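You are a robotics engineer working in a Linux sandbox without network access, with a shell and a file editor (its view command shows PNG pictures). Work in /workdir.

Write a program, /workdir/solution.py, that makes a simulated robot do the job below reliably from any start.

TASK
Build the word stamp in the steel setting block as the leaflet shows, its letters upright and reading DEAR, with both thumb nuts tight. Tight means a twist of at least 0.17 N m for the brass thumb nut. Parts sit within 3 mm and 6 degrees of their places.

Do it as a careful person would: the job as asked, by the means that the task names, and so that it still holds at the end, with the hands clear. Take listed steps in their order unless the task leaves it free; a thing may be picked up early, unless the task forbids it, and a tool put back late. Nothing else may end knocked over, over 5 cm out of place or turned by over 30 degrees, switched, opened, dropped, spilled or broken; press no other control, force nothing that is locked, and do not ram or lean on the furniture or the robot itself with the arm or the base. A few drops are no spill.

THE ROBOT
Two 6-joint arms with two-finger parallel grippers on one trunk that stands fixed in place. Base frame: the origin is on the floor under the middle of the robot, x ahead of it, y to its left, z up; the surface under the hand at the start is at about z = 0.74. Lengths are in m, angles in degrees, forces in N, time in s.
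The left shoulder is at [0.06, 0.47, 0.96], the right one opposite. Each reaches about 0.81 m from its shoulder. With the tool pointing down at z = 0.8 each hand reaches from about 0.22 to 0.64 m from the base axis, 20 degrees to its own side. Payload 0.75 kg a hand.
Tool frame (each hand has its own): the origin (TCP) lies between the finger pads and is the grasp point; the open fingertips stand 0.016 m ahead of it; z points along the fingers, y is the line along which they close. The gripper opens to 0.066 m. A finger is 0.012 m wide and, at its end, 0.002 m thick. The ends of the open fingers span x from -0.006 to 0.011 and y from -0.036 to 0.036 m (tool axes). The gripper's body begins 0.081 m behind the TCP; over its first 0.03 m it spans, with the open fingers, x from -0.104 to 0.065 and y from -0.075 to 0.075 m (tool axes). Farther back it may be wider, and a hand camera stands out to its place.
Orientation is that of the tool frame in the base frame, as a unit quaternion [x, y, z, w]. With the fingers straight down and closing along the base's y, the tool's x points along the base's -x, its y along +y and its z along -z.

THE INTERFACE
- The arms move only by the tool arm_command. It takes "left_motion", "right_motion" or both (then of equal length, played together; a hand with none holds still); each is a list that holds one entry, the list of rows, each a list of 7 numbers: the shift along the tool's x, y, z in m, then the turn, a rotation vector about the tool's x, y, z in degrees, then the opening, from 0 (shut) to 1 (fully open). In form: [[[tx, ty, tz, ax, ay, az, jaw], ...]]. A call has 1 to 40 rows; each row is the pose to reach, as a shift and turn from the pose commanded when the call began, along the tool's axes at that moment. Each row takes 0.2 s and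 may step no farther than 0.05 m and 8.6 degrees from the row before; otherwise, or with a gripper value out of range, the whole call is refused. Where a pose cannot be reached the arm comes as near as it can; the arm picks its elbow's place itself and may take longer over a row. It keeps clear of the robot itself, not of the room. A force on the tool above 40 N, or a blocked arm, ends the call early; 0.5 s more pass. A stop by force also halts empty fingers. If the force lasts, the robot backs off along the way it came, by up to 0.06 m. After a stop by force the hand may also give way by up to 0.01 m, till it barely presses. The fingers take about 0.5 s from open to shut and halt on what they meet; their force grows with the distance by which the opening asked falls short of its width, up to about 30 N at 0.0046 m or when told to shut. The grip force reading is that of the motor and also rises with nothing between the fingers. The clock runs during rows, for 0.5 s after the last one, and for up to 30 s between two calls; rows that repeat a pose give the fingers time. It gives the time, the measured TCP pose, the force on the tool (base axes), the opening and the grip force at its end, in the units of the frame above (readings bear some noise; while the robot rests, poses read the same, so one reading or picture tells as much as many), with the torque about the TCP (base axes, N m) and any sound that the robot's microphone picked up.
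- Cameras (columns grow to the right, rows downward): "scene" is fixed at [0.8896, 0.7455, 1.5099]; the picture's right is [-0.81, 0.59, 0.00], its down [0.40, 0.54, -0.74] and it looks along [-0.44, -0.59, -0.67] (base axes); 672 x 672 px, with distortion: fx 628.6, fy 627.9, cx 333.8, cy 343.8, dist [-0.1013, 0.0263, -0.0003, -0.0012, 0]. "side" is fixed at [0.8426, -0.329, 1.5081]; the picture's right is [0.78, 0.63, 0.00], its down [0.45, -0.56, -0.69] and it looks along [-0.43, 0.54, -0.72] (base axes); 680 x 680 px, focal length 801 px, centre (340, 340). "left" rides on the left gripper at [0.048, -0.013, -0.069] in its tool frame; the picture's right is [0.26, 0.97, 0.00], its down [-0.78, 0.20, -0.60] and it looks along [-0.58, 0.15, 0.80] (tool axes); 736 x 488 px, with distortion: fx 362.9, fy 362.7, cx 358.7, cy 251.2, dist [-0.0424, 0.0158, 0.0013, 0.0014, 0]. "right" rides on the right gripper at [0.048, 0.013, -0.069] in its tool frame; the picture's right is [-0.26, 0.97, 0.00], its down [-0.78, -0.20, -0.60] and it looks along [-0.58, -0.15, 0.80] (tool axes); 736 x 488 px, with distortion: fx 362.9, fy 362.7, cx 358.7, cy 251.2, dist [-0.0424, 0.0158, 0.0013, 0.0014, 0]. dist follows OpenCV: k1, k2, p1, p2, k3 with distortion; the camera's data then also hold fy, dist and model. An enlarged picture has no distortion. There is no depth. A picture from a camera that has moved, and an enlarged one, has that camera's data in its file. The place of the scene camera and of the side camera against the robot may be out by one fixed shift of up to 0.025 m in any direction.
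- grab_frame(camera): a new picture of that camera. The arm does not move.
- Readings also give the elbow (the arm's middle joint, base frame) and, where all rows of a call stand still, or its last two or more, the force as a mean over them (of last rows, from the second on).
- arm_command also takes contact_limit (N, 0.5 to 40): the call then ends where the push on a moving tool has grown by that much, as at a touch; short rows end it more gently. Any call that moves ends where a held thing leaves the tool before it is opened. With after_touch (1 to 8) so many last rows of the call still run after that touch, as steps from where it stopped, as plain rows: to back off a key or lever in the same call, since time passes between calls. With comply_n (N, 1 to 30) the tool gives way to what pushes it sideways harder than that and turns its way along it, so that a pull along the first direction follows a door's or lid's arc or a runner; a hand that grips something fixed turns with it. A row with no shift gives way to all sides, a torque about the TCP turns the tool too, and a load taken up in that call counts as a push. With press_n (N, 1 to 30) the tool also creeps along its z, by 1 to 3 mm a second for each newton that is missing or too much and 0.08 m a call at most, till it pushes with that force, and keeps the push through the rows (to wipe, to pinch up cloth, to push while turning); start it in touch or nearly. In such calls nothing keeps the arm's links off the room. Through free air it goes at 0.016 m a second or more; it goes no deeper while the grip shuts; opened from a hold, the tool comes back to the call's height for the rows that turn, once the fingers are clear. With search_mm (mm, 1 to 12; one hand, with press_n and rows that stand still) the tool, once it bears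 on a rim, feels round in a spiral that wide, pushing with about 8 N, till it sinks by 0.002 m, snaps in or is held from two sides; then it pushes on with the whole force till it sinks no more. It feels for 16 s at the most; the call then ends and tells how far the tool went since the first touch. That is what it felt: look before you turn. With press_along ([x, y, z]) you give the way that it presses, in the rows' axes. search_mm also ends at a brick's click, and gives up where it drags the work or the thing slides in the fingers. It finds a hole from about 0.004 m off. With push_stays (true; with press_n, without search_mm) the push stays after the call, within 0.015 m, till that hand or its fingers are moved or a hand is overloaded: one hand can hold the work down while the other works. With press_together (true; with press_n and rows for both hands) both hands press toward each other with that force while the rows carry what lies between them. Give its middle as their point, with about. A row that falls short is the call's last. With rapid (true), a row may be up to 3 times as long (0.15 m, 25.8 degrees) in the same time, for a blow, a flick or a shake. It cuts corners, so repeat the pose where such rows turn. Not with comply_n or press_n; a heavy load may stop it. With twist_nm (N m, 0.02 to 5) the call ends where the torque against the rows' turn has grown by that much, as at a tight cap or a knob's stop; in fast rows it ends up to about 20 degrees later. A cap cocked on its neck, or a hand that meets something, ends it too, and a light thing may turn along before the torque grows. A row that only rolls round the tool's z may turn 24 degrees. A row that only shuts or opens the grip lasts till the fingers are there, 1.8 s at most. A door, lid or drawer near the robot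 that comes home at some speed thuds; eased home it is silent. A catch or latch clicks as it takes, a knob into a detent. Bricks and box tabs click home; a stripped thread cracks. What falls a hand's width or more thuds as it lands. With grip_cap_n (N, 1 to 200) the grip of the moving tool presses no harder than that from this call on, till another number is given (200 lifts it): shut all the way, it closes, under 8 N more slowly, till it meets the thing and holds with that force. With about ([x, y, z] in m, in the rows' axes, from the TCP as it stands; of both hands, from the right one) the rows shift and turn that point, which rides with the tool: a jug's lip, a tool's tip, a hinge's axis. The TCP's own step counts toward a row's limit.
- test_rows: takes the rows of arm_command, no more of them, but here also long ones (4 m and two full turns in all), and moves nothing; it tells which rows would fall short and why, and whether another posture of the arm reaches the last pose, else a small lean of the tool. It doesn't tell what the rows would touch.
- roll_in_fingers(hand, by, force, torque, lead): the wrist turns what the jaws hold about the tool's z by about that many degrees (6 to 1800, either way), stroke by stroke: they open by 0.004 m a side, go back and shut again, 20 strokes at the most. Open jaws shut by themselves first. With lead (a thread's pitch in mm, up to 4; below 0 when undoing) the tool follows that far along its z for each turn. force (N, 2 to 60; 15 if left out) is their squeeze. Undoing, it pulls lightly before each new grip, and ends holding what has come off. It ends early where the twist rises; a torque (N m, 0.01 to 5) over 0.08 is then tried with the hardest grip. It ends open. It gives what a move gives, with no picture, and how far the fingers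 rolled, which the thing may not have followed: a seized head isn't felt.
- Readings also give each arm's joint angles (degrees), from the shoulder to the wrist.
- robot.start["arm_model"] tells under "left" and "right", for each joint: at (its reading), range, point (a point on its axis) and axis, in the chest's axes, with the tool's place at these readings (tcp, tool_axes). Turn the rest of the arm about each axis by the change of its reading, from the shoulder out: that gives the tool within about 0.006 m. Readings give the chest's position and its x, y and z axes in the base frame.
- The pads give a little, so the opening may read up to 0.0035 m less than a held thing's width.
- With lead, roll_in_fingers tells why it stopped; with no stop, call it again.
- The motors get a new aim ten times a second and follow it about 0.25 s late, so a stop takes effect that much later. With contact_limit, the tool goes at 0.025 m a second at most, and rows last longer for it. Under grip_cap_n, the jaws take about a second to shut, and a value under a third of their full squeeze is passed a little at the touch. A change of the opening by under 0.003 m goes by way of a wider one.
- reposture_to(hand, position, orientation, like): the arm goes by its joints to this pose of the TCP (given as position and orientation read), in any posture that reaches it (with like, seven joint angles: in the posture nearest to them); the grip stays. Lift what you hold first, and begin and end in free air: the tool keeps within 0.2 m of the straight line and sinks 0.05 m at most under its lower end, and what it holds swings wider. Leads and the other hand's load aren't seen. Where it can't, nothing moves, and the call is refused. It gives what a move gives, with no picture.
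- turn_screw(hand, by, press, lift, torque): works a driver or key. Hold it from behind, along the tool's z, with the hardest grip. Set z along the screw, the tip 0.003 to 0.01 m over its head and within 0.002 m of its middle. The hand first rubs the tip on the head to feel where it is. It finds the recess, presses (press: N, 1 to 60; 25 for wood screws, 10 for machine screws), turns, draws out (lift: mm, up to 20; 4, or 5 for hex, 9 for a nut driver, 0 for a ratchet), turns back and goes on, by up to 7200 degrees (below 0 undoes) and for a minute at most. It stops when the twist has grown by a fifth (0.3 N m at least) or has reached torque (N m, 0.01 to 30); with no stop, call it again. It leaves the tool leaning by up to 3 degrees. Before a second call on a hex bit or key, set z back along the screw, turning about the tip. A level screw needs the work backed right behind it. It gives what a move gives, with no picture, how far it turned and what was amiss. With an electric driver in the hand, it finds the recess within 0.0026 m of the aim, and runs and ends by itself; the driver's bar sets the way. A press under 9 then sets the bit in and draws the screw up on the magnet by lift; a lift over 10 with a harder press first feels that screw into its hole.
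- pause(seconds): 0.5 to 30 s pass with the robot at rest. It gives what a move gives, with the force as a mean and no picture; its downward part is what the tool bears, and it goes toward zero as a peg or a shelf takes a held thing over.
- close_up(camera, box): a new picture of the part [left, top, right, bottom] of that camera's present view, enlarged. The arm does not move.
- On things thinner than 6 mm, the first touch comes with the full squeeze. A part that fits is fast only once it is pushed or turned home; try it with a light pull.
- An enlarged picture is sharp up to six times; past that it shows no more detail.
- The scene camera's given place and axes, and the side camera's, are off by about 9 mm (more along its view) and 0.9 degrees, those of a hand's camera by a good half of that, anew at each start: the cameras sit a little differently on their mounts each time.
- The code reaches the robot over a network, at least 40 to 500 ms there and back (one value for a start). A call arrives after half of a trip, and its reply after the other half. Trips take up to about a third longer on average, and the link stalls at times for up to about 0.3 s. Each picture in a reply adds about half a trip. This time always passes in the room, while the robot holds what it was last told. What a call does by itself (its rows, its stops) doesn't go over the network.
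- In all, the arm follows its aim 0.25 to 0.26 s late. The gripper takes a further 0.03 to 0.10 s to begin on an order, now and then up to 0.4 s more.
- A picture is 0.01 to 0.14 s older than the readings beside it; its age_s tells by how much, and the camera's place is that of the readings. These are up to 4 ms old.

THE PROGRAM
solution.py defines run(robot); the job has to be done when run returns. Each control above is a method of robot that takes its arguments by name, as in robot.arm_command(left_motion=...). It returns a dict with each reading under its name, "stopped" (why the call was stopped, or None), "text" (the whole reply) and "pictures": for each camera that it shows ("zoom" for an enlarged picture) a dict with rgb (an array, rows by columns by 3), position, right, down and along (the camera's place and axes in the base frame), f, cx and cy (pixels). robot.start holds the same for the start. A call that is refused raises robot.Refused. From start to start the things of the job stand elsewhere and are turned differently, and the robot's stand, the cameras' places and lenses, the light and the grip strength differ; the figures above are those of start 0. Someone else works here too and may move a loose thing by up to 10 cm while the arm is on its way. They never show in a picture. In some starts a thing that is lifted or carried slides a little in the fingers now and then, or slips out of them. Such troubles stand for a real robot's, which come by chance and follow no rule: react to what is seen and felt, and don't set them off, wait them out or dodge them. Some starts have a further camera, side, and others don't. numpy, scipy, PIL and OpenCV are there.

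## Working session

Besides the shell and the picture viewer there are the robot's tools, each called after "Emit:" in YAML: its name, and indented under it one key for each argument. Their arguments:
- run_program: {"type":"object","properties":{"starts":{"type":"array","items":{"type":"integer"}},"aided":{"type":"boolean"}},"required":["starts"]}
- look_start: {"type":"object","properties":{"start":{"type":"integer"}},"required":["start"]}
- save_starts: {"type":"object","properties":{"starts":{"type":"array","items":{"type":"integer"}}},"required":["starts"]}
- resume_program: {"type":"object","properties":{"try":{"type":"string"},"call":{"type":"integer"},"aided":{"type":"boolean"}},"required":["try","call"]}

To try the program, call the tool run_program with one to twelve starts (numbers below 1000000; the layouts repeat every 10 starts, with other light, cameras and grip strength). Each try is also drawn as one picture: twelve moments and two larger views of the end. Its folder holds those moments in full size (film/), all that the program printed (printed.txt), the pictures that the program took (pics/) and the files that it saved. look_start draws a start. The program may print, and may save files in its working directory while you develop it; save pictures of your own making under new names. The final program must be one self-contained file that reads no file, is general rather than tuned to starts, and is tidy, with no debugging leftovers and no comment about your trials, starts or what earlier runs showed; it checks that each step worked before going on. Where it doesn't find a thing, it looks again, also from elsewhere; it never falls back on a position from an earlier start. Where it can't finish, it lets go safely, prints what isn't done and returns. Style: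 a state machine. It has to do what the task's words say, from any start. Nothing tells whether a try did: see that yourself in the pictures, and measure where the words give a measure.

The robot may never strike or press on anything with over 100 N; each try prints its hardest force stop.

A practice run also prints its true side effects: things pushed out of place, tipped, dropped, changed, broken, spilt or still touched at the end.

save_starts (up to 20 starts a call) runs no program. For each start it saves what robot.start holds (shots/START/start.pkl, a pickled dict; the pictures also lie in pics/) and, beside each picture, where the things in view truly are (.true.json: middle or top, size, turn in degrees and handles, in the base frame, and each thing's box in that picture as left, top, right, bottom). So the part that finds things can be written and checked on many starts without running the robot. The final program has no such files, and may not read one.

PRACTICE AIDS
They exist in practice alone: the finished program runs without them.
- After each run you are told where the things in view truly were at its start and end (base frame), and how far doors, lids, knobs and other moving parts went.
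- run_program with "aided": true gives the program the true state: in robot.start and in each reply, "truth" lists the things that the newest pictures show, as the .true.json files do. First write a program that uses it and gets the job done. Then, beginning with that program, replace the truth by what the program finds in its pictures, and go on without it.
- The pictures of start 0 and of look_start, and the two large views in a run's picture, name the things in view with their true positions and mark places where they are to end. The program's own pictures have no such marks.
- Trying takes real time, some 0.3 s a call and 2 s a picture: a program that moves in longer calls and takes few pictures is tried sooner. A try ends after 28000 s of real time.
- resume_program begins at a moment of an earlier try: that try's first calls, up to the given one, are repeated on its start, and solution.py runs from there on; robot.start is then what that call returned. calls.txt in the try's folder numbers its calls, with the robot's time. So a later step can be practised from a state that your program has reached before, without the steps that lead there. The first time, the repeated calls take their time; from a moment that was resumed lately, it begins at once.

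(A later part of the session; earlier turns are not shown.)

```bash
cd /workdir && cat src/i_skills.py
```

```text
# ---------------------------------------------------------------- skills

PARKING = {'left': hanging((0.27, 0.36, 1.1), -15), 'right': hanging((0.28, -0.34, 1.07), 15)}
HUBS = {'left': (0.35, 0.08), 'right': (0.35, -0.1)}
TOUCH = 7.0
BITE, SNUG, FIRM, TIGHT = 0.1, 0.14, 0.2, 0.27
FREE_TURNS, SPARE_GAP, PRESS = 5.2, 2.3 * MM, 3 * MM
STANDING, SET_DOWN, DRAGGED = (spread((mm, mm, 0.1), (0.1, 0.1, mm)) for mm in (6, 2.5, 1.5))
IN_FINGERS, ASKEW, ALONG_STUD = spread(2, 5), spread(5, 10), spread((0, 0, 2), 0)


def raised(place, height):
    return shift(z=height) @ place


class Hands:
    """What the arms do with the parts, guided by the hand cameras."""

    def __init__(self, robot, parts):
        self.parts, self.arms = parts, {side: Arm(robot, side) for side in SIDES}
        self.eyes = Eyes(parts)
        self.gauged, self.parked, self.lost, self.turns = set(), set(), {}, {}

    @property
    def belief(self):
        for side, arm in self.arms.items():
            if self.eyes.belief.joints.get(side) is not arm.q:
                self.eyes.belief.arm_at(side, arm.q)
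        return self.eyes.belief

    def held(self, side):
        return next((part for part in self.parts if self.belief.support.get(part) == side), None)

    def load(self, side):
        """Points all over what a hand holds, in its tool frame."""
        part = self.held(side)
        return apply(self.belief.between(side, part)[0], part.skin) if part else np.zeros((0, 3))

    def room(self, but=()):
        carried = [part for side in SIDES if self.held(side) for part in self.eyes.riders(self.held(side))]
        return Room(self.belief, self.parts, list(but) + carried)

    def lose(self, part):
        """Notes that a part has to be sought near where it was. One that carries others keeps its last pose."""
        self.lost[part] = self.belief.place(part)[:3, 3]
        if len(self.eyes.riders(part)) == 1:
            self.belief.forget(part)

    # ---- going about

    def path(self, side, tools, start=None):
        path = [self.arms[side].q if start is None else start]
        for tool in tools:
            path += line(SIDES[side], path[-1], self.belief.readings_for(side, tool))
        return path[1:]

    @staticmethod
    def check(side, stopped):
        if stopped:
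            raise Trouble(f'the {side} arm was stopped: {stopped}')

    def go(self, side, *tools):
        self.check(side, self.arms[side].follow(self.path(side, tools)))

    def travel(self, side, goal):
        """Takes the hand up, over and down to goal, as low as the things on the way allow."""
        for other in SIDES:
            if other != side:
                self.park(other)
        self.parked.discard(side)
        self.check(side, self.arms[side].follow(*self.route(side, goal)))

    def route(self, side, goal):
        arm, room, load, start = self.arms[side], self.room(), self.load(side), self.belief.place(side)
        lowest = np.vstack([load, (0, 0, FINGERTIP * MM)])
        floor = CLUTTER_Z + max(-(lowest @ tool[2, :3]).min() for tool in (start, goal))
        for height in floor + np.array([0, 0.025, 0.05, 0.09, 0.15, 0.27]):
            up, over = (raised(tool, max(0.0, height - tool[2, 3])) for tool in (start, goal))
            hub = [pose(tool[:3, :3], (*HUBS[side], tool[2, 3])) for tool in (up, over)]
            for stops in ([over], hub + [over]):
                rise = self.path(side, [up])
                across = self.path(side, stops, rise[-1])
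                if room.passes(side, across, max(arm.opening, arm.jaw), load):
                    return rise, across, self.path(side, [goal], across[-1])
        raise Trouble(f'there is no free way for the {side} hand')

    def park(self, side):
        if side not in self.parked:
            self.check(side, self.arms[side].follow(*self.route(side, PARKING[side])))
            self.parked.add(side)

    def rise(self):
        """Takes both hands straight up, over everything, and then to their parking places."""
        for arm in self.arms.values():
            arm.anchor(joints_for(arm.sign, raised(arm.tool, max(0.0, 1.07 - arm.tool[2, 3]))))
        for side in sorted(SIDES, key=lambda side: -abs(self.arms[side].tool[1, 3])):
            self.arms[side].anchor(joints_for(SIDES[side], PARKING[side]))
            self.parked.add(side)

    def withdraw(self, side):
        """Lifts a hand clear of its work; it opens fully unless it holds a part."""
        arm = self.arms[side]
        self.go(side, raised(self.belief.place(side), 0.05))
        if not self.held(side):
            arm.grip(FULL_OPENING)
        arm.anchor(arm.q)

    def back_off(self, side):
        """Takes a hand out of whatever it was doing; it keeps only a part that it still holds."""
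        arm = self.arms[side]
        if self.held(side) and arm.opening < 12 * MM:
            self.lose(self.held(side))
        if not self.held(side):
            arm.grip(arm.opening + 2 * PICK_GAP)
        self.withdraw(side)

    # ---- looking

    def look(self, side):
        arm = self.arms[side]
        self.eyes.show(side, arm.picture(), arm.q, arm.opening)
        if not self.held(side) and side not in self.gauged and self.eyes.gauge_fingers():
            self.gauged.add(side)

    def track(self, part, least=0.3):
        """Updates a part from the last picture; if it should show there and doesn't, it is sought farther off."""
        eyes, support = self.eyes, self.belief.support[part]
        if support == TABLE:
            return eyes.track(part, STANDING, least) or eyes.find(part, around(self.belief.place(part)[:, 3], 0.12))
        if support in SIDES:
            return eyes.track(part, IN_FINGERS, least) or eyes.track(part, ASKEW)
        return eyes.confirm(part, least)

    def confirm_all(self, but=()):
        """Sharpens the belief on the resting parts; returns the loose ones that should show but are not to be seen."""
        resting = [part for part in self.parts[:-1]
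                   if part not in but and self.belief.knows(part) and self.belief.support[part] not in SIDES]
        return [part for part in resting if not self.eyes.confirm(part) and self.belief.support[part] == TABLE
                and self.eyes.in_view(part) and not self.track(part)]

    def sight_anew(self, side, part, least=0.3):
        """Looks at a part and what it rests on; tells whether it still is about where it was believed to be."""
        before, stack = self.belief.place(part), self.belief.stack(part)
        self.look(side)
        if self.held(side):
            self.track(self.held(side))
        self.confirm_all(but=stack)
        if not any([self.track(each, least) for each in stack]):
            self.lose(stack[0])
            raise Trouble(f'the {stack[0]} is not where it was')
        moved = step_of(inv(before) @ self.belief.place(part))
        return np.linalg.norm(moved[:3]) < 0.012 and np.degrees(np.linalg.norm(moved[3:])) < 12

    # ---- fine moves

    def offset(self, key, goal):
        """The shift and turn, in base axes, that take a hand or what it holds to goal."""
        now = self.belief.place(key)
        return goal[:3, 3] - now[:3, 3], rotvec(goal @ inv(now))

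    def tool_for(self, side, key, goal):
        """The tool pose that brings key, the hand or what it holds, to goal."""
        return goal @ self.belief.between(key, side)[0]

    def centre(self, side, key, goal, tolerance):
        """Trims the wrist till key will pass through goal when the shoulder alone lowers the arm."""
        arm = self.arms[side]
        for _ in range(4):
            way, twist = self.offset(key, goal)
            rates = jacobian(arm.sign, arm.q)
            rates[:3] += np.cross(rates[3:].T, self.belief.between(side, key)[0][:3, 3] @ arm.tool[:3, :3].T).T
            change = np.linalg.solve(rates[[0, 1, 2, 5]][:, [1, 3, 4, 5]], np.r_[way, twist[2]])[1:]
            miss = np.linalg.norm(rates[:2, 3:] @ change)
            if (miss < tolerance and abs(np.degrees(change[2])) < 0.45) or way[2] > -2 * MM:
                return
            self.check(side, arm.trim(np.clip(np.degrees(change), -4, 4)))

    def lower(self, side, key, goal, straight_from, beyond=0.0):
        """Lowers key to goal, or beyond it, till it meets something; tells how far over goal it ends."""
        for _ in range(30):
            height = -self.offset(key, goal)[0][2]
            if height + beyond < 0.8 * MM or self.arms[side].push > TOUCH:
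                break
            straight = height < straight_from
            self.check(side, self.arms[side].sink(min(height + beyond, (3.0 if straight else 1.8) * MM), straight))
        return height

    # ---- pick and place

    def reach(self, move):
        """Brings the open fingers round the part; False if it has moved so that a new plan is needed."""
        part, side, hold, arm = move.part, move.side, move.hold, self.arms[move.side]
        self.travel(side, raised(self.belief.place(part) @ hold.tool, 0.06))
        if not self.sight_anew(side, part):
            return False
        self.eyes.map_table()
        arm.jaw = min(hold.width + 2 * PICK_GAP, FULL_OPENING)
        self.go(side, *(raised(self.belief.place(part) @ hold.tool, height) for height in (0.045, 0.02)))
        if not self.sight_anew(side, part):
            self.withdraw(side)
            return False
        goal = self.belief.place(part) @ hold.tool
        self.go(side, raised(goal, 0.006))
        self.centre(side, side, goal, 0.9 * MM)
        self.lower(side, side, goal, 0, beyond=-1.2 * MM)
        if np.abs(self.offset(side, goal)[0]).max() > 4.5 * MM:
            raise Trouble(f'the fingers do not get down to the {part}')
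        return True

    def pinch(self, move):
        arm = self.arms[move.side]
        arm.grip(0)
        if not -4.5 * MM < arm.opening - move.hold.width < 2 * MM:
            raise Trouble(f'the fingers closed to {arm.opening / MM:.1f} mm on the {move.part}')

    def grasp(self, move):
        """Closes the fingers on the part, which from then on goes with the hand."""
        try:
            self.pinch(move)
        except Trouble:
            self.lose(move.part)
            raise
        slid = step_of(self.belief.between(move.side, move.part)[0] @ move.hold.tool) * (1, 0, 1, 0, 1, 0)
        place = pose_of(slid) @ inv(move.hold.tool)
        carry = adjoint(inv(place))
        self.belief.seat(move.part, move.side, place, carry @ spread((0.8, 0.4, 0.8), (1, 1, 0.8)) @ carry.T)

    def check_held(self, move):
        if self.arms[move.side].opening < move.hold.width - 6 * MM:
            self.lose(move.part)
            raise Trouble(f'the {move.part} has left the fingers')

    def goal(self, move):
        return self.belief.place(move.support) @ move.place

    def height(self, move):
        """How far the part is over its goal."""
        return -self.offset(move.part, self.goal(move))[0][2]

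    def over_goal(self, move, height):
        """The tool pose at which the held part is this high over its goal."""
        return self.tool_for(move.side, move.part, raised(self.goal(move), height))

    def let_go(self, move):
        arm = self.arms[move.side]
        arm.relax()
        arm.grip(move.hold.width + 2 * LEAVE_GAP)
        self.withdraw(move.side)

    def set_down(self, move):
        """Stands the held part on its spot of the table; False if that has been taken meanwhile."""
        self.travel(move.side, self.over_goal(move, 0.04))
        self.check_held(move)
        self.look(move.side)
        self.confirm_all()
        self.track(move.part)
        if self.room().gap(apply(self.goal(move), move.part.look.corners)) < 8 * MM:
            return False
        self.go(move.side, self.over_goal(move, 0.004))
        self.lower(move.side, move.part, self.goal(move), np.inf, beyond=4 * MM)
        self.check_held(move)
        place = self.belief.between(TABLE, move.part)[0]
        self.belief.seat(move.part, TABLE, shift(*place[:2, 3]) @ turn('z', yaw_of(place)), SET_DOWN)
        self.let_go(move)
        return True

    def vantage(self, move):
        """A tool pose near the goal from which the held part hides least of what it goes into."""
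        over, room, arm = self.over_goal(move, move.part.mouth + 0.027), self.room(), self.arms[move.side]
        load, options = self.load(move.side), [(0.5, over)]
        for x, y, z in itertools.product((0, -0.03, 0.03, 0.06), (0, -0.03, 0.03, -0.055, 0.055), (0, 0.025)):
            way = over[:3, :2] @ (x, y)
            tool = shift(*way[:2], z) @ over
            if room.arm_cost(move.side, tool) < 3 and (x == y == 0 or room.passes(
                    move.side, [self.belief.readings_for(move.side, tool)], arm.opening, load)):
                options.append((self.eyes.doubt(move.support, move.side, tool) + 0.002 * np.hypot(x, y), tool))
        return cheapest(options)[0][1]

    def sight_fit(self, move):
        """Looks at the held part and at the little that shows of its seat."""
        self.check_held(move)
        self.look(move.side)
        self.track(move.part)
        for other in self.eyes.riders(self.belief.stack(move.support)[0]):
            self.eyes.confirm(other, least=0.04)

    def insert(self, move, depth, seeks):
        """Lowers the held part into its seat; tells whether it got to within depth of it."""
        part, side = move.part, move.side
        self.go(side, self.over_goal(move, part.mouth + 0.024), self.over_goal(move, part.mouth + 0.009))
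        self.sight_fit(move)
        self.centre(side, part, raised(self.goal(move), part.mouth), 0.7 * MM)
        self.lower(side, part, self.goal(move), part.mouth - 2 * MM, beyond=3 * MM)
        for _ in range(seeks):
            if self.height(move) > depth:
                self.arms[side].seek(-self.belief.place(side)[2, :3])
        self.check_held(move)
        if self.height(move) > depth:
            self.sight_fit(move)
        self.belief.loosen(self.belief.stack(move.support)[0], DRAGGED)
        return self.height(move) < depth and np.linalg.norm(self.offset(part, self.goal(move))[0][:2]) < 6 * MM

    def draw(self, move, way):
        """Pulls the block along way by the frame in its pocket."""
        side, arm, block = move.side, self.arms[move.side], move.support
        self.pinch(move)
        start = self.belief.place(side)
        tools = [shift(*share * way - PRESS * UP) @ start for share in np.linspace(0, 1.05, 6)]
        stopped = arm.haul(self.path(side, tools))
        gone = (self.belief.place(side) - start)[:2, 3]
        self.belief.nudge(block, shift(*gone) @ self.belief.place(block), SET_DOWN)
        self.check(side, stopped)
        self.let_go(move)

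    # ---- screwing

    def sector(self, move):
        return self.room([move.part]).sector(move.side, self.goal(move), move.hold)

    def astray(self, move):
        """How far (mm) the nut lies from its place between the fingers, along the tool's axes."""
        return (self.belief.between(move.side, move.part)[0] - inv(move.hold.tool))[:3, 3] / MM

    def roll(self, move, level, stops, free, **options):
        """Rolls the hand round the stud through these angles of the last joint, as for a nut this high over its seat.

        Tells why it was stopped, if it was.
        """
        side, arm, nut = move.side, self.arms[move.side], raised(self.goal(move), level)
        angles = [arm.aim[5] - arm.bias[5]]
        for stop in stops:
            angles += list(np.linspace(angles[-1], stop, int(abs(stop - angles[-1]) / 20) + 2)[1:])
        tools = rolled(self.belief, side, nut, move.hold, angles)
        return arm.roll([self.belief.readings_for(side, tool) for tool in tools], free, **options)

    def wind_back(self, move, first, last):
        """Opens the fingers a little and brings them round the nut to where a stroke begins."""
        side, arm, stops, seen = move.side, self.arms[move.side], [first], []
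        arm.grip(move.hold.width + 2 * STROKE_GAP)
        for _ in range(6):
            self.check(side, self.roll(move, self.height(move), stops, True))
            if abs(self.astray(move)[2]) < 3.5:
                self.look(side)
                self.confirm_all(but=[move.part])
                seen.append(self.eyes.track(move.part, ALONG_STUD))
                x, y, z = self.astray(move)
                if seen[-1] and -2.2 < x < 3 and abs(y) < 2.5 and -3 < z < 4:
                    return
            stops = [first + np.clip(last - first, -50, 50), first]
        if seen and not any(seen):
            self.lose(move.part)
        raise Trouble(f'the fingers do not come to rest round the {move.part}')

    def level(self, move):
        """The height over its seat of a nut that lay just right in the fingers as they are now."""
        return self.height(move) + self.astray(move)[2] * MM

    def stroke(self, move, level, angle, **options):
        """Turns the gripped nut on till the last joint is at angle; tells whether a twist stopped it short."""
        arm = self.arms[move.side]
        before, stopped = arm.q[5], self.roll(move, level, [angle], False, **options)
        turns = abs(arm.q[5] - before) / 360
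        self.turns[move.part] = self.turns.get(move.part, 0.0) + turns
        lower = np.clip(self.height(move) + 0.5 * MM, 0, turns * THREAD_PITCH * MM)
        self.belief.nudge(move.part, raised(self.belief.place(move.part), -lower), spread((0, 0, 0.15 * turns), 0))
        if np.linalg.norm(self.astray(move)[:2]) > 7 or 'torque' not in (stopped or 'torque'):
            raise Trouble(f'the hand was pushed off the {move.part}')
        return bool(stopped)

    def start_thread(self, move):
        """Turns the held nut on the end of its thread, so that it takes."""
        self.belief.seat(move.part, move.support, raised(move.place, THREAD_LENGTH * MM), move.part.play)
        self.turns[move.part] = 0.0
        self.stroke(move, self.level(move) - PRESS, self.sector(move)[1], twist_nm=SNUG)

    def spare(self, move):
        """How far (degrees) the nut surely turns before it meets the plate, by the count of its turns or by sight."""
        seen = (self.height(move) - SPARE_GAP) / (THREAD_PITCH * MM)
        return 360 * max(FREE_TURNS - self.turns.get(move.part, 0.0), seen)

    def run_down(self, move):
        """Spins the nut down till it is just short of the plate, or till it is stiff in two strokes running."""
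        (first, last), stiff = self.sector(move), 0
        for _ in range(int(360 * (THREAD_LENGTH / THREAD_PITCH + 4) / abs(last - first)) + 3):
            if self.spare(move) < 60 or stiff > 1:
                return
            self.wind_back(move, first, last)
            self.pinch(move)
            end = first + np.sign(last - first) * np.clip(self.spare(move), 0, abs(last - first))
            stopped = self.stroke(move, self.level(move) - PRESS, end, twist_nm=SNUG)
            stiff = stiff + 1 if stopped or self.arms[move.side].torque > FIRM else 0
        raise Trouble(f'the {move.part} does not come down')

    def tighten(self, move, twist):
        """Turns the nut on till it takes this twist, or is firm and slips in the pads; tells how far it ran loose.

        The twists are readings, which exceed the true ones by the wrist's friction of about 0.025 N m.
        """
        arm, (first, last), loose = self.arms[move.side], self.sector(move), 0
        for _ in range(int(360 * 3.5 / abs(last - first)) + 1):
            self.wind_back(move, first, last)
            self.pinch(move)
            level, felt, firm_at = self.level(move) - PRESS / 3, [], []
            while abs(last - arm.q[5]) > 6 and np.linalg.norm(self.astray(move)[:2]) < 4.5:
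                step = 6 if len(felt) < 2 or max(felt[-2:]) > BITE else 18
                self.stroke(move, level, arm.aim[5] + np.clip(last - arm.aim[5], -step, step))
                felt.append(arm.torque)
                loose += step * (arm.torque < SNUG)
                if arm.torque > FIRM:
                    firm_at.append(self.astray(move)[:2])
                slips = len(firm_at) > 1 and np.linalg.norm(firm_at[-1] - firm_at[0]) > 2
                if arm.torque > twist or len(firm_at) > 5 or slips:
                    self.belief.loosen(self.belief.stack(move.part)[0], DRAGGED)
                    return loose
        raise Trouble(f'the {move.part} does not take a twist of {twist} N m')
```

```bash
cd /workdir && cat src/j_job.py; cat tools/devlog.py; cat tools/dev.py
```

```text
# ---------------------------------------------------------------- the job

VIEWS = [('left', (0.28, 0.19, 1.04), -15), ('left', (0.27, 0.05, 1.02), -15), ('left', (0.36, 0.1, 1.0), 60),
         ('right', (0.27, -0.08, 1.0), 15), ('right', (0.36, -0.03, 0.98), -50), ('right', (0.33, -0.16, 0.95), 15),
         ('left', (0.28, -0.02, 0.97), -15), ('left', (0.33, 0.02, 0.95), 0), ('left', (0.31, 0.17, 0.95), 0)]
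MOST_TRIES, MOST_TROUBLES = 14, 25


class State(enum.Enum):
    RISE, SURVEY, CHOOSE, PICK, SET_DOWN, INSERT, VERIFY, DRAW, SCREW, INSPECT, RECOVER, RETREAT, END = range(13)


class Work(enum.Enum):
    PLACE, RUN_DOWN, SNUG, TIGHTEN = 'put in place', 'run down', 'made snug', 'tightened'


class Job:
    """The state machine. Each state is the method of its name, which returns the next state."""

    def __init__(self, robot):
        self.parts = make_parts()
        self.block, self.frame, self.handle, *self.letters, first, second, self.leaflet = self.parts
        self.nuts = [first, second]
        self.hands = Hands(robot, self.parts)
        self.eyes = self.hands.eyes
        # One nut alone would lever the plate up, so both go down before either is tightened.
        self.steps = [(part, Work.PLACE) for part in [self.frame] + self.letters + [self.handle]] + [
            (first, Work.PLACE), (first, Work.RUN_DOWN), (second, Work.PLACE), (second, Work.SNUG),
            (first, Work.TIGHTEN), (second, Work.TIGHTEN)]
        self.move = self.way = self.reading = None
        self.drawn = np.zeros(3)
        self.tries = self.misses = self.troubles = self.draws = self.rounds = 0

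    @property
    def belief(self):
        return self.hands.belief

    def run(self, state=State.RISE):
        while state is not State.END:
            try:
                state = getattr(self, state.name.lower())()
            except Trouble as trouble:
                print(f'{state.name.lower()}: {trouble}')
                self.troubles += 1
                if state in (State.PICK, State.SET_DOWN, State.INSERT, State.DRAW):
                    self.move.hold.cost += 0.5
                if state is State.RETREAT:
                    state = State.END
                else:
                    state = State.RECOVER if self.troubles < MOST_TROUBLES else State.RETREAT
        for part, work in self.steps:
            print(f'Not done: the {part} is not {work.value}.')

    def step_done(self):
        part, work = self.steps.pop(0)
        self.tries = 0
        print(f'The {part} is {work.value}.')

    def rise(self):
        self.hands.rise()
        return State.SURVEY

    # ---- finding the parts

    def missing(self):
        return [part for part in [self.leaflet] + self.parts[:-1]
                if part in self.hands.lost or part not in self.belief.support]

    def views(self):
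        """Tool poses to look from: first round the places where parts were lost, then over the whole table."""
        sides = sorted(SIDES, key=lambda side: side in self.hands.parked)
        for part, at in list(self.hands.lost.items()):
            for yaw in (0, 70, -70, 140, -140):
                tool = hanging((*at[:2], 0.93), yaw) @ shift(0.11)
                side = next((side for side in sides if self.hands.room().arm_cost(side, tool) < 1), None)
                if side and part in self.hands.lost:
                    yield side, tool
        for side, at, yaw in VIEWS:
            yield side, hanging(at, yaw)

    def search(self, part):
        """Seeks a part in the last picture; a lost one may also have come to rest in its seat or on the block."""
        if part is self.leaflet:
            return self.eyes.find(part, ((0.25, 0.55), (0.3, 0.8)), 8)
        if self.belief.knows(part) and self.eyes.track(part, STANDING):
            return True
        if self.move and self.move.part is part and self.move.support != TABLE and self.belief.knows(self.move.support):
            if self.eyes.find_at(part, self.move.support, self.move.place, ASKEW):
                return True
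        if self.eyes.find(part, ZONE):
            return True
        if part not in self.hands.lost or part is self.block:
            return False
        near = around(self.belief.place(self.block)[:, 3], 0.1)
        return any(self.eyes.find(part, near, 3, height, PERCHED) for height in (0.013, 0.024, 0.038))

    def survey(self):
        least = 0 if self.eyes.bare.any() else 5
        for count, (side, tool) in enumerate(self.views()):
            if count >= least and not self.missing():
                break
            self.hands.travel(side, tool)
            self.hands.look(side)
            for part in self.hands.confirm_all(but=self.missing()):
                if part is not self.block:
                    self.belief.forget(part)
            for part in self.missing():
                if self.search(part):
                    self.hands.lost.pop(part, None)
            self.eyes.map_table()
        return State.CHOOSE

    # ---- choosing the next move

    def seats(self, part):
        """What a part goes on, and its places there."""
        if part is self.frame:
            return self.block, [shift(z=POCKET_FLOOR * MM) @ turn('z', yaw) for yaw in (0, 180)]
        if part is self.handle:
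            return self.frame, [shift(z=PLATE_SEAT * MM) @ turn('z', yaw) for yaw in (0, 180)]
        if part in self.letters:
            slot = self.letters.index(part)
            if slot == 0:
                self.reading = turn('z', 180 * (self.belief.place(self.frame)[1, 0] > 0))
            return self.frame, [self.reading @ shift((slot - 1.5) * PITCH * MM, 0, LETTER_SEAT * MM)]
        taken = [self.end_of(nut) for nut in self.nuts if (nut, Work.PLACE) not in self.steps]
        return self.frame, [shift(end * STUD_X * MM, 0, NUT_SEAT * MM) @ turn('z', yaw)
                            for end in (-1, 1) if end not in taken for yaw in range(0, 360, 45)]

    def end_of(self, nut):
        return np.sign(self.belief.between(self.frame, nut)[0][0, 3])

    def picks(self, part):
        if self.belief.support[part] in SIDES:
            return [(0.0, self.move.side, self.move.hold)]
        return holds_on(self.hands.room([part]), part)

    def draw_needed(self):
        """Plans to draw the block nearer, by its frame, if a stud is too far off for a hand to turn its nut well."""
        room = self.hands.room(self.eyes.riders(self.block))
        if self.draws > 3 or stud_stretch(room, self.belief.place(self.block)) < STEADY_REACH + 7 * MM:
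            return False
        near = self.hands.room([self.frame])
        picks = holds_on(near, self.frame)
        sides = [side for side in SIDES if any(side in pick for pick in picks)]
        if not sides:
            return False
        side, self.way = plan_draw(self.eyes, room, self.block, sides, self.drawn)
        end = shift(*self.way) @ self.belief.place(self.frame)
        hold = cheapest_at(near, [pick for pick in picks if side in pick], end, LEAVE_GAP)[2]
        if not (hold and self.way.any()):
            return False
        self.move = Move(self.frame, side, hold, self.block, self.belief.between(self.block, self.frame)[0])
        return True

    def choose(self):
        if not self.steps:
            return State.INSPECT
        part, work = self.steps[0]
        self.tries += 1
        if self.tries > MOST_TRIES:
            return State.RETREAT
        absent = [each for each in self.missing() if each in (part, self.block, self.leaflet)]
        if absent:
            self.tries += 4
            raise Trouble(f'not found: {absent}')
        seat = self.seat_of(part)
        if seat is None and work is not Work.PLACE:
            self.steps.insert(0, (part, Work.PLACE))
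            return State.CHOOSE
        if seat is not None and work is Work.PLACE:
            self.belief.seat(part, self.seats(part)[0], seat, part.play)
            self.step_done()
            return State.CHOOSE
        held = self.belief.support[part] in SIDES
        if part is not self.frame and not held and self.draw_needed():
            return State.DRAW
        room = self.hands.room(self.eyes.riders(part))
        if work is Work.PLACE:
            spots = free_spots(self.eyes, room, part)
            move = plan_move(room, part, self.picks(part), *self.seats(part), spots, self.misses * held)
        else:
            move = plan_screwing(room, part, self.frame, shift(*seat[:2, 3], NUT_SEAT * MM))
        if move is None:
            raise Trouble(f'there is no way to get at the {part}')
        self.move = move
        if work is not Work.PLACE:
            return State.SCREW
        return self.carry() if held else State.PICK

    # ---- handling

    def carry(self):
        return State.SET_DOWN if self.move.support == TABLE else State.INSERT

    def pick(self):
        if not self.hands.reach(self.move):
            return State.CHOOSE
        self.hands.grasp(self.move)
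        self.misses = 0
        return self.carry()

    def set_down(self):
        self.hands.set_down(self.move)
        return State.CHOOSE

    def insert(self):
        move, hands = self.move, self.hands
        hands.travel(move.side, hands.vantage(move))
        hands.check_held(move)
        if not hands.sight_anew(move.side, move.support, least=0.15):
            return State.CHOOSE
        hands.travel(move.side, hands.over_goal(move, move.part.mouth + 0.025))
        depth = (THREAD_LENGTH * (move.part in self.nuts) + 3) * MM
        # Feeling round with a long part that is half in would drag the block, so those are aimed anew first.
        if not hands.insert(move, depth, 0 if move.part in (self.frame, self.handle) and self.misses < 2 else 2):
            print(f'The {move.part} did not go in.')
            self.misses += 1
            hands.withdraw(move.side)
            return State.CHOOSE
        if move.part in self.nuts:
            hands.start_thread(move)
        else:
            self.belief.seat(move.part, move.support, move.place, move.part.play)
        hands.let_go(move)
        return State.VERIFY

    def seat_of(self, part):
        """The seat that a part is believed to be in, or None. That of a nut is as high as the nut is on its stud."""
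        if not self.belief.knows(part) or self.belief.support[part] in SIDES:
            return None
        if part in self.nuts:
            x, y, z = self.belief.between(self.frame, part)[0][:3, 3] / MM
            threaded = np.hypot(abs(x) - STUD_X, y) < 2.5 and -2 < z - NUT_SEAT < THREAD_LENGTH + 2.5
            return shift(np.sign(x) * STUD_X * MM, 0, z * MM) if threaded else None
        support, seats = self.seats(part)
        for seat in seats:
            off = np.abs(step_of(inv(seat) @ self.belief.between(support, part)[0]))
            if off[:3].max() < 2.4 * MM and np.degrees(off[3:].max()) < 4.5:
                return seat
        return None

    def verify(self):
        part, side = self.move.part, self.move.side
        self.hands.look(side)
        for below in self.belief.stack(part)[:-1]:
            self.hands.track(below)
        if not self.eyes.track(part, ASKEW):
            self.hands.lose(part)
            raise Trouble(f'the {part} is not where it was left')
        return State.CHOOSE

    def draw(self):
        if self.hands.reach(self.move):
            start = self.belief.place(self.block)
            self.draws, self.drawn = self.draws + 1, self.drawn + self.way
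            self.hands.draw(self.move, self.way)
            self.hands.sight_anew(self.move.side, self.frame)
            self.drawn += (self.belief.place(self.block) - start)[:3, 3] - self.way
        return State.CHOOSE

    def screw(self):
        move, hands, (nut, work) = self.move, self.hands, self.steps[0]
        self.belief.seat(nut, self.frame, raised(move.place, hands.height(move)), nut.play)
        if not hands.reach(move):
            return State.CHOOSE
        hands.run_down(move)
        loose = 0 if work is Work.RUN_DOWN else hands.tighten(move, TIGHT if work is Work.TIGHTEN else SNUG)
        hands.let_go(move)
        self.step_done()
        # A nut that still had some way to go has pressed the plate down, which may have eased the other one.
        if not self.steps and loose > 25 and self.rounds < 3:
            self.rounds += 1
            self.steps = [(other, Work.TIGHTEN) for other in self.nuts if other is not nut]
        return State.CHOOSE

    # ---- ending

    def inspect(self):
        self.hands.sight_anew(self.move.side, self.move.part)
        for part in [self.handle] + self.nuts:
            if not self.eyes.confirm(part):
                self.eyes.track(part, ASKEW)
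            if self.seat_of(part) is None:
                self.steps.append((part, Work.PLACE))
        return State.RETREAT

    def recover(self):
        for side in SIDES:
            if side not in self.hands.parked:
                self.hands.back_off(side)
        return State.SURVEY

    def retreat(self):
        for side in SIDES:
            part = self.hands.held(side)
            if part:
                room, table = self.hands.room(), self.belief.place(TABLE)
                for spot in free_spots(self.eyes, room, part):
                    if room.cost(side, spot, self.move.hold, LEAVE_GAP) < np.inf and self.hands.set_down(
                            Move(part, side, self.move.hold, TABLE, inv(table) @ spot)):
                        break
            self.hands.park(side)
        return State.END


def run(robot):
    Job(robot).run()
# ---- dev logging (appended at build time only)
import sys,pickle,time,traceback,os
np.set_printoptions(precision=2,suppress=True,linewidth=200)
_LOG=open('log.txt','w'); _N=[0]; _J=[None]
def log(*a): print(*a,file=_LOG,flush=True)
def S6(T): return step_of(T)*[1e3,1e3,1e3,57.296,57.296,57.296]
def draw(pic,items,others=(),img=None):
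    im=np.ascontiguousarray(pic.rgb[:,:,::-1].astype(np.uint8)) if img is None else img
    for shape,place in items:
        e=Edges(pic,shape,place,others,3,piece_px=9)
        if not e.count: continue
        g,w=e.match(np.zeros(e.count),1.0)
        for p,ww in zip(e.origin,w):
            cv2.circle(im,tuple(int(round(v*16)) for v in p),14,(0,255,0) if ww>0.15 else (255,0,255),-1,cv2.LINE_AA,4)
    return im
def overlay(eyes):
    B=eyes.belief; im=draw(eyes.picture,[(eyes.fingers,B.between(eyes.camera,eyes.side)[0])])
    for p in eyes.parts:
        if B.knows(p): im=draw(eyes.picture,[(p.look.shape,B.between(eyes.camera,p)[0])],eyes.screens(B,[p]),im)
    return im
_pend=[None]
def _flush():
    if _pend[0]:
        eyes,name=_pend[0]; _pend[0]=None
        im=overlay(eyes); cv2.putText(im,name,(5,20),0,.6,(0,255,255),2); cv2.imwrite(name+'.jpg',im)
def _wrap(cls,name,after=None,before=None):
    f=getattr(cls,name)
    def g(self,*a,**k):
        if before: before(self,*a,**k)
        r=f(self,*a,**k)
        if after: after(self,r,*a,**k)
        return r
    setattr(cls,name,g)
def _call(self,r,control,**k):
    _N[0]+=1
    if control not in('grab_frame','close_up'):
        log('   #%d t%.0f %s %s xyz'%(_N[0],r['clock'],self.side[0],control[:4]),self.tool[:3,3]*1e3,'F',np.array(r.get(self.side+'_mean force',r[self.side+'_ft_force'])),'w %.1f'%(self.opening*1e3),'g %.0f'%r[self.side+'_gripper_force'],r['stopped'] or '', *[l for l in r['text'].split('\n') if 'sound' in l or 'heard' in l or 'short' in l])
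    if control=='roll_in_fingers': log(r['text'])
_wrap(Arm,'call',_call,lambda s,c,**k:_flush())
_wrap(Arm,'picture',lambda s,r,*a:_N.__setitem__(0,_N[0]+1),lambda s,*a:_flush())
_L={}
_wrap(Sight,'__init__',lambda s,r,*a:_L.__setitem__('s',s))
_wrap(Belief,'learn',lambda s,r,c,k,si,z:_L.update(chi=r,l=si))
def _look(self,r,side):
    _pend[0]=(self.eyes,'v%03d'%_N[0]); log('  look v%03d'%_N[0],side)
    B=self.eyes.belief; P=self.parts; ix=lambda k:P.index(k) if k in P else k
    pickle.dump(dict(x=B.x,cov=B.cov,support={ix(k):ix(v) for k,v in B.support.items()},base={ix(k):v for k,v in B.base.items()},joints=B.joints,side=side,opening=self.arms[side].opening,bare=np.packbits(self.eyes.bare),truth=self.arms[side].reply.get('truth')),open('v%03d.pkl'%_N[0],'wb'))
_wrap(Hands,'look',_look)
def _rel(self,part):
    B=self.belief
    if not B.knows(part): return ''
    return '%s %s'%(B.support[part],S6(B.between(B.support[part],part)[0]))
_sight=Eyes.sight
def _s(self,belief,part,slack,pinned=False,least=.3):
    r=_sight(self,belief,part,slack,pinned,least); s=_L['s']
    sh=self.share(belief,part,s.place) if not pinned and s.score else 0
    if sh and (slack.any() or (not r and sh>max(least,.3))): log('     sight',part,'ok' if r else 'NO','%.2f,%.2f/%.2f'%(s.score,s.weakest,sh),'moved',S6(inv(belief.between(self.camera,part)[0])@s.place))
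    return r
Eyes.sight=_s
_wrap(Eyes,'track',lambda s,r,p,*a,**k:r and log('      ->',p,'on',_rel(s,p),'chi %.0f'%_L['chi']))
_wrap(Eyes,'agrees',lambda s,r,p,*a:r or log('      surprise',p,'%.0f'%_L['chi']))
def _roll(s,r,move,level,stops,free,**k):
    arm=s.arms[move.side]; log('      roll%s q5 %.0f twist %.3f T %.3f Fz %.0f h %.2f lvl %.1f'%('' if free else '*',arm.q[5],arm.sign*(arm.q[5]-arm.aim[5])*.107,arm.torque,arm.push,s.height(move)*1e3,level*1e3),'astray',s.astray(move).round(1),'lag',(arm.aim-arm.q)[1:3],*(['bias',arm.bias[:5]] if free else []),r or '')
_wrap(Hands,'roll',_roll)
_wrap(Hands,'wind_back',lambda s,r,move,*a:log('      wound h %.2f turns %.2f gap %.2f'%(s.height(move)*1e3,s.turns.get(move.part,0),s.belief.between(s.parts[2],move.part)[0][2,3]*1e3-PLATE_TOP),'astray',s.astray(move).round(1),'handle',_rel(s,s.parts[2]),'block',S6(s.belief.place(s.parts[0]))[[0,1,5]]))
_wrap(Arm,'haul',lambda s,r,p:log('      haul lag',s.aim-s.q,'miss',p[-1]-s.q))
_wrap(Hands,'tighten',lambda s,r,m,t:log('      tightened to',t,'loose',r))
MOST_TROUBLES=9
_wrap(Hands,'sector',lambda s,r,*a:log('      sector',np.array(r)))
_wrap(Hands,'draw',None,lambda s,m,way:log('      draw',way*1e3))
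_wrap(Hands,'insert',lambda s,r,m,*a:log('      inserted',r,'%.1f'%(s.height(m)*1e3)))
_wrap(Job,'seat_of',lambda s,r,p:log('      sits',p,r is not None,_rel(s,p)))
_wrap(Arm,'trim',None,lambda s,c:log('      trim',c))
_wrap(Eyes,'find',lambda s,r,p,*a,**k:log('     find',p,r,*(['%.2f,%.2f'%(_L['l'].score,_L['l'].weakest),_rel(s,p)] if r else [])))
_wrap(Eyes,'gauge_fingers',lambda s,r:log('     gauge',r))
_OFF=['']
_wrap(Hands,'offset',lambda s,r,key,goal:log('      off',key,r[0]*1e3,np.degrees(r[1])) if sys._getframe(2).f_code.co_name in('lower','centre') else None)
def _mv(m): return 'None' if m is None or m.hold is None else '%s %s hold %s -> %s %s'%(m.part,m.side,np.r_[m.hold.tool[:3,3]*1e3,yaw_of(m.hold.tool@turn('y',180)),angle_between(m.hold.tool[:3,2],-UP)],m.support,S6(m.place))
def _dump(job,state):
    B=job.eyes.belief; P=job.parts; ix=lambda k:P.index(k) if k in P else k; m=job.move
    plain=lambda o:{k:v for k,v in vars(o).items() if isinstance(v,(int,float,str,set,np.ndarray,np.floating))}
    pickle.dump(dict(x=B.x,cov=B.cov,support={ix(k):ix(v) for k,v in B.support.items()},base={ix(k):v for k,v in B.base.items()},joints=B.joints,bare=np.packbits(job.eyes.bare),
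        arms={s:plain(a) for s,a in job.hands.arms.items()},hands=plain(job.hands),lost={ix(k):v for k,v in job.hands.lost.items()},turns={ix(k):v for k,v in job.hands.turns.items()},steps=[(ix(p),w.name) for p,w in job.steps],job=plain(job),state=state,
        move=m and (ix(m.part),m.side,m.part.holds.index(m.hold) if m.hold in m.part.holds else 0,ix(m.support),m.place)),open('s%03d_%s.pkl'%(_N[0],state),'wb'))
class _Start:
    """robot whose start holds what a fresh Arm needs"""
    def __init__(s,robot,run):
        import json
        s._r=robot; s.start=dict(robot.start); s.start['pictures']={}
        for side in SIDES:
            d=json.load(open(run+'/pics/000_%s.json'%side)) if os.path.exists(run+'/pics/000_%s.json'%side) else json.load(open('/workdir/start0/pics/000_%s.json'%side)); d['rgb']=np.zeros((8,8,3)); s.start['pictures'][side]=d
    def __getattr__(s,k): return getattr(s._r,k)
def load_job(robot,run,name):
    run='/workdir/runs/'+run; d=pickle.load(open(run+'/'+name+'.pkl','rb')); job=Job(_Start(robot,run)); P=job.parts; ix=lambda k:P[k] if isinstance(k,int) else k
    B=job.eyes.belief; B.x,B.cov,B.joints=d['x'],d['cov'],d['joints']; _N[0]=int(name[1:4])
    B.support={ix(k):ix(v) for k,v in d['support'].items()}; B.base={ix(k):v for k,v in d['base'].items()}
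    job.eyes.bare=np.unpackbits(d['bare'])[:job.eyes.bare.size].reshape(job.eyes.bare.shape)>0
    for s,a in job.hands.arms.items():
        if 'arms' in d: vars(a).update({k:v for k,v in d['arms'][s].items() if k not in('q','tool')})
    if 'arms' in d:
        vars(job.hands).update(d['hands']); m=d['move']
        if 'steps' in d: job.steps=[(P[i],Work[w]) for i,w in d['steps']]; vars(job).update(d['job']); job.hands.lost={P[k]:v for k,v in d['lost'].items()}; job.hands.turns={P[k]:v for k,v in d.get('turns',{}).items()}
        else: job.steps=job.steps[len(d['done']):]
        if m:
            if isinstance(m[2],int): h=P[m[0]].holds[m[2]]
            else: h=Hold((0,0,0),0,0,0,0); vars(h).update(m[2])
            job.move=Move(P[m[0]],m[1],h,ix(m[3]),m[4])
        job.hands.look(m[1] if m else 'left')
    return job,d
for _st in State:
    if hasattr(Job,_st.name.lower()):
        _wrap(Job,_st.name.lower(),(lambda s,r:log('  move',_mv(s.move))) if _st.name=='CHOOSE' else None,(lambda n:lambda s:(log('==',n,s.move.part if s.move else '','at',_N[0],'cpu %.0f'%time.process_time()),_dump(s,n)))(_st.name))
_ti=Trouble.__init__
def _t(self,*a): log('!! TROUBLE',*a); _ti(self,*a)
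Trouble.__init__=_t
_print=print
def print(*a,**k):
    _print(*a,**k)
    if 'file' not in k: log('>>',*a)
_run=run
def run(robot):
    try: _run(robot)
    finally: _flush()
import sys,json,pickle,glob,time,os
sys.path.insert(0,'/workdir/tools')
from mont import mont
for f in sorted(glob.glob('/workdir/src/[a-z]_*.py')): exec(compile(open(f).read(),f,'exec'))
np.set_printoptions(precision=2,suppress=True,linewidth=170)
def loadpic(base):
    d=json.load(open(base+'.json')); d['rgb']=cv2.imread(base+'.png')[:,:,::-1]; return Picture(d)
def loadpk(f):
    d=pickle.load(open(f,'rb')); return Picture(d['pic']),d['r']
def truepose(x,y,yaw,z=0.74): return shift(x,y,z)@turn('z',yaw)
def draw(pic,items,scale=1,others=(),img=None):
    im=cv2.resize(pic.rgb[:,:,::-1].astype(np.uint8),None,fx=scale,fy=scale,interpolation=cv2.INTER_CUBIC) if img is None else img
    im=np.ascontiguousarray(im)
    for shape,place in items:
        e=Edges(pic,shape,place,others,3,piece_px=7)
        if not e.count: continue
        g,w=e.match(np.zeros(e.count),1.0)
        for p,ww in zip(e.origin,w):
            cv2.circle(im,tuple(int(round(v*16)) for v in (p+.5)*scale-.5),16,(0,255,0) if ww>0.15 else (255,0,255),-1,cv2.LINE_AA,4)
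    return im
def overlay(eyes,scale=1):
    B=eyes.belief; im=draw(eyes.picture,[(eyes.fingers,B.between(eyes.camera,eyes.side)[0])],scale)
    for p in eyes.parts:
        if B.knows(p): im=draw(eyes.picture,[(p.look.shape,B.between(eyes.camera,p)[0])],scale,eyes.screens(B,[p]),im)
    return im
def P6(v): return pose_of(np.r_[np.array(v[:3])*MM,np.radians(v[3:6])])
def S6(T): return step_of(T)*[1e3,1e3,1e3,57.296,57.296,57.296]
def toolof(r,side): return pose(Rotation.from_quat(r[side+'_orientation']).as_matrix(),r[side+'_position'])
NAMES={'steel setting block':0,'letter frame':1,'red stamp handle':2,'letter block':3,'brass thumb nut':7,'stamp leaflet':9}
def layout(s):
    """true poses of the parts of a layout, in make_parts order"""
    best={}
    for st in (s%10,s%10+10):
        for f in sorted(glob.glob(f'/workdir/shots/{st}/pics/*.true.json')):
            T=json.load(open(f))['things']
            for n,i in NAMES.items():
                L=[truepose(*t['centre'][:2],t['yaw']) for t in T if t['name']==n]
                if len(L)>len(best.get(i,[])): best[i]=L
    return [t for i in sorted(best) for t in best[i]]
def errors(eyes,truth):
    out=[]
    for i,p in enumerate(eyes.parts):
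        if not eyes.belief.knows(p): out.append('--'); continue
        if i>=len(truth): out.append('(%.3f,%.3f,%.0f)'%(*eyes.belief.place(p)[:2,3],yaw_of(eyes.belief.place(p)))); continue
        T=eyes.belief.place(p); c=[truth[7],truth[8]] if i in(7,8) else [truth[i]]
        t=min(c,key=lambda t:np.linalg.norm((t-T)[:3,3])); d=(T-t)[:3,3]*1e3
        out.append('%.1f,%.1f,%.0f'%(d[0],d[1],wrap(yaw_of(T)-yaw_of(t),p.look.period)))
    return ' | '.join(out)
PARTS=make_parts()
def restore(run,n):
    """Eyes as they were just after look n of a run (before tracking)"""
    d=pickle.load(open(f'{run}/v{n:03d}.pkl','rb')); ix=lambda k:PARTS[k] if isinstance(k,int) else k
    E=Eyes(PARTS); B=E.belief; B.x,B.cov,B.joints=d['x'],d['cov'],d['joints']
    B.support={ix(k):ix(v) for k,v in d['support'].items()}; B.base={ix(k):v for k,v in d['base'].items()}
    f=sorted((x for x in glob.glob(f'{run}/pics/*.json') if '/000_' not in x and 'true' not in x),key=lambda x:int(os.path.basename(x).split('_')[0]))[looks(run).index(n)]
    E.show(d['side'],loadpic(f[:-5]),B.joints[d['side']],d['opening']); E.bare=np.unpackbits(d['bare'])[:E.bare.size].reshape(E.bare.shape)>0
    E.truth=d['truth']; return E
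def looks(run): return sorted(int(os.path.basename(f)[1:-4]) for f in glob.glob(run+'/v*.pkl'))
def load_state(run,name):
    """(eyes, dump) at the start of a state"""
    d=pickle.load(open(f'{run}/{name}.pkl','rb')); ix=lambda k:PARTS[k] if isinstance(k,int) else k
    E=Eyes(PARTS); B=E.belief; B.x,B.cov,B.joints=d['x'],d['cov'],d['joints']
    B.support={ix(k):ix(v) for k,v in d['support'].items()}; B.base={ix(k):v for k,v in d['base'].items()}
    E.bare=np.unpackbits(d['bare'])[:E.bare.size].reshape(E.bare.shape)>0
    return E,d
```

```bash
cd /workdir && ls runs | tail -30; ls runs/043_start148 | head -50; cat runs/043_start148/printed.txt | head -40; cat exp/t_find.py; cat tools/ed.py tools/mont.py
```

```text
041_start128
041_start129
041_start130
041_start131
041_start132
041_start133
042_start134
042_start135
042_start136
042_start137
042_start138
042_start139
042_start140
042_start141
042_start142
042_start143
042_start144
042_start145
043_start146
043_start147
043_start148
043_start149
043_start150
043_start151
043_start152
043_start153
043_start154
043_start155
043_start156
043_start157
calls.txt
film
film.png
log.txt
pics
printed.txt
s000_RISE.pkl
s004_SURVEY.pkl
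s024_CHOOSE.pkl
s024_PICK.pkl
s035_INSERT.pkl
s058_VERIFY.pkl
s059_CHOOSE.pkl
s059_PICK.pkl
s066_SET_DOWN.pkl
s078_CHOOSE.pkl
s078_PICK.pkl
s086_INSERT.pkl
s112_VERIFY.pkl
s113_CHOOSE.pkl
s113_RECOVER.pkl
s117_SURVEY.pkl
s137_CHOOSE.pkl
s137_RECOVER.pkl
s141_SURVEY.pkl
s161_CHOOSE.pkl
s161_RECOVER.pkl
s165_SURVEY.pkl
s185_CHOOSE.pkl
s185_RETREAT.pkl
solution.py
v006.jpg
v006.pkl
v008.jpg
v008.pkl
v010.jpg
v010.pkl
v013.jpg
v013.pkl
v015.jpg
v015.pkl
v017.jpg
v017.pkl
v020.jpg
v020.pkl
v022.jpg
v022.pkl
v024.jpg
v024.pkl
v026.jpg
The frame is put in place.
The letter D is put in place.
choose: not found: [letter E]
choose: not found: [letter E]
choose: not found: [letter E]
Not done: the letter E is not put in place.
Not done: the letter A is not put in place.
Not done: the letter R is not put in place.
Not done: the handle is not put in place.
Not done: the first nut is not put in place.
Not done: the first nut is not run down.
Not done: the second nut is not put in place.
Not done: the second nut is not made snug.
Not done: the first nut is not tightened.
Not done: the second nut is not tightened.
exec(open('/workdir/tools/dev.py').read())
run,n,i=sys.argv[1],int(sys.argv[2]),int(sys.argv[3])
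E=restore(run,n); part=PARTS[i]
_S=Sight.__init__
def S(s,*a): _S(s,*a); print('     Sight %.2f %.2f'%(s.score,s.weakest),S6(E.belief.place(E.camera)@s.place))
Sight.__init__=S
_P=Eyes.painted
def P(s,*a): r=_P(s,*a); print('     painted',r); return r
Eyes.painted=P
print('belief',S6(E.belief.place(part)), 'sd',np.sqrt(np.diag(E.belief.expect(E.camera,part)[1]))*[1e3,1e3,1e3,57,57,57])
if '-c' in sys.argv: print('confirm_all',[p for p in PARTS[:-1] if p is not part and E.belief.knows(p) and E.confirm(p)]); print('belief',S6(E.belief.place(part)), 'sd',np.sqrt(np.diag(E.belief.expect(E.camera,part)[1]))*[1e3,1e3,1e3,57,57,57])
print('track',E.track(part,STANDING))
print('find',E.find(part,around(E.belief.place(part)[:,3],.12)))
def sub(f,a,b):
    f='/workdir/src/'+f if '/' not in f else f
    s=open(f).read(); assert s.count(a)==1,(f,s.count(a),a); open(f,'w').write(s.replace(a,b))
def cut(f,a,b,new):
    """replace from the start of a to the start of b"""
    f='/workdir/src/'+f if '/' not in f else f
    s=open(f).read(); i=s.index(a); j=s.index(b,i) if b else len(s); open(f,'w').write(s[:i]+new+s[j:])
import sys, cv2, numpy as np
def mont(files, cols, out, scale=1.0):
    ims=[cv2.imread(f) if isinstance(f,str) else f for f in files]
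    ims=[cv2.resize(i,None,fx=scale,fy=scale,interpolation=cv2.INTER_AREA if scale<1 else cv2.INTER_CUBIC) for i in ims]
    h=max(i.shape[0] for i in ims); w=max(i.shape[1] for i in ims)
    rows=(len(ims)+cols-1)//cols
    M=np.zeros((rows*h,cols*w,3),np.uint8)
    for k,i in enumerate(ims):
        M[(k//cols)*h:(k//cols)*h+i.shape[0],(k%cols)*w:(k%cols)*w+i.shape[1]]=i
    cv2.imwrite(out,M)
if __name__=='__main__':
    mont(sys.argv[4:],int(sys.argv[2]),sys.argv[1],float(sys.argv[3]))
```

```bash
cd /workdir && python tools/mont.py /tmp/m.png 3 0.7 $(ls runs/043_start148/v0*.jpg | head -9) && grep -n "find letter E\|look v" runs/043_start148/log.txt | head -40
```

```text
9:  look v006 left
15:     find letter E False
21:  look v008 left
22:     find letter E False
26:  look v010 left
27:     find letter E False
31:  look v013 right
32:     find letter E False
34:  look v015 right
38:     find letter E False
40:  look v017 right
41:     find letter E False
44:  look v020 left
45:     find letter E False
47:  look v022 left
48:     find letter E False
50:  look v024 left
51:     find letter E False
57:  look v026 left
61:  look v028 left
82:  look v037 left
89:  look v040 left
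131:  look v059 left
145:  look v061 left
149:  look v063 left
162:  look v069 left
183:  look v080 left
187:  look v082 left
202:  look v088 left
209:  look v091 left
256:  look v113 left
275:  look v119 left
276:     find letter E False
278:  look v121 left
279:     find letter E False
281:  look v123 left
282:     find letter E False
285:  look v126 right
286:     find letter E False
288:  look v128 right
```

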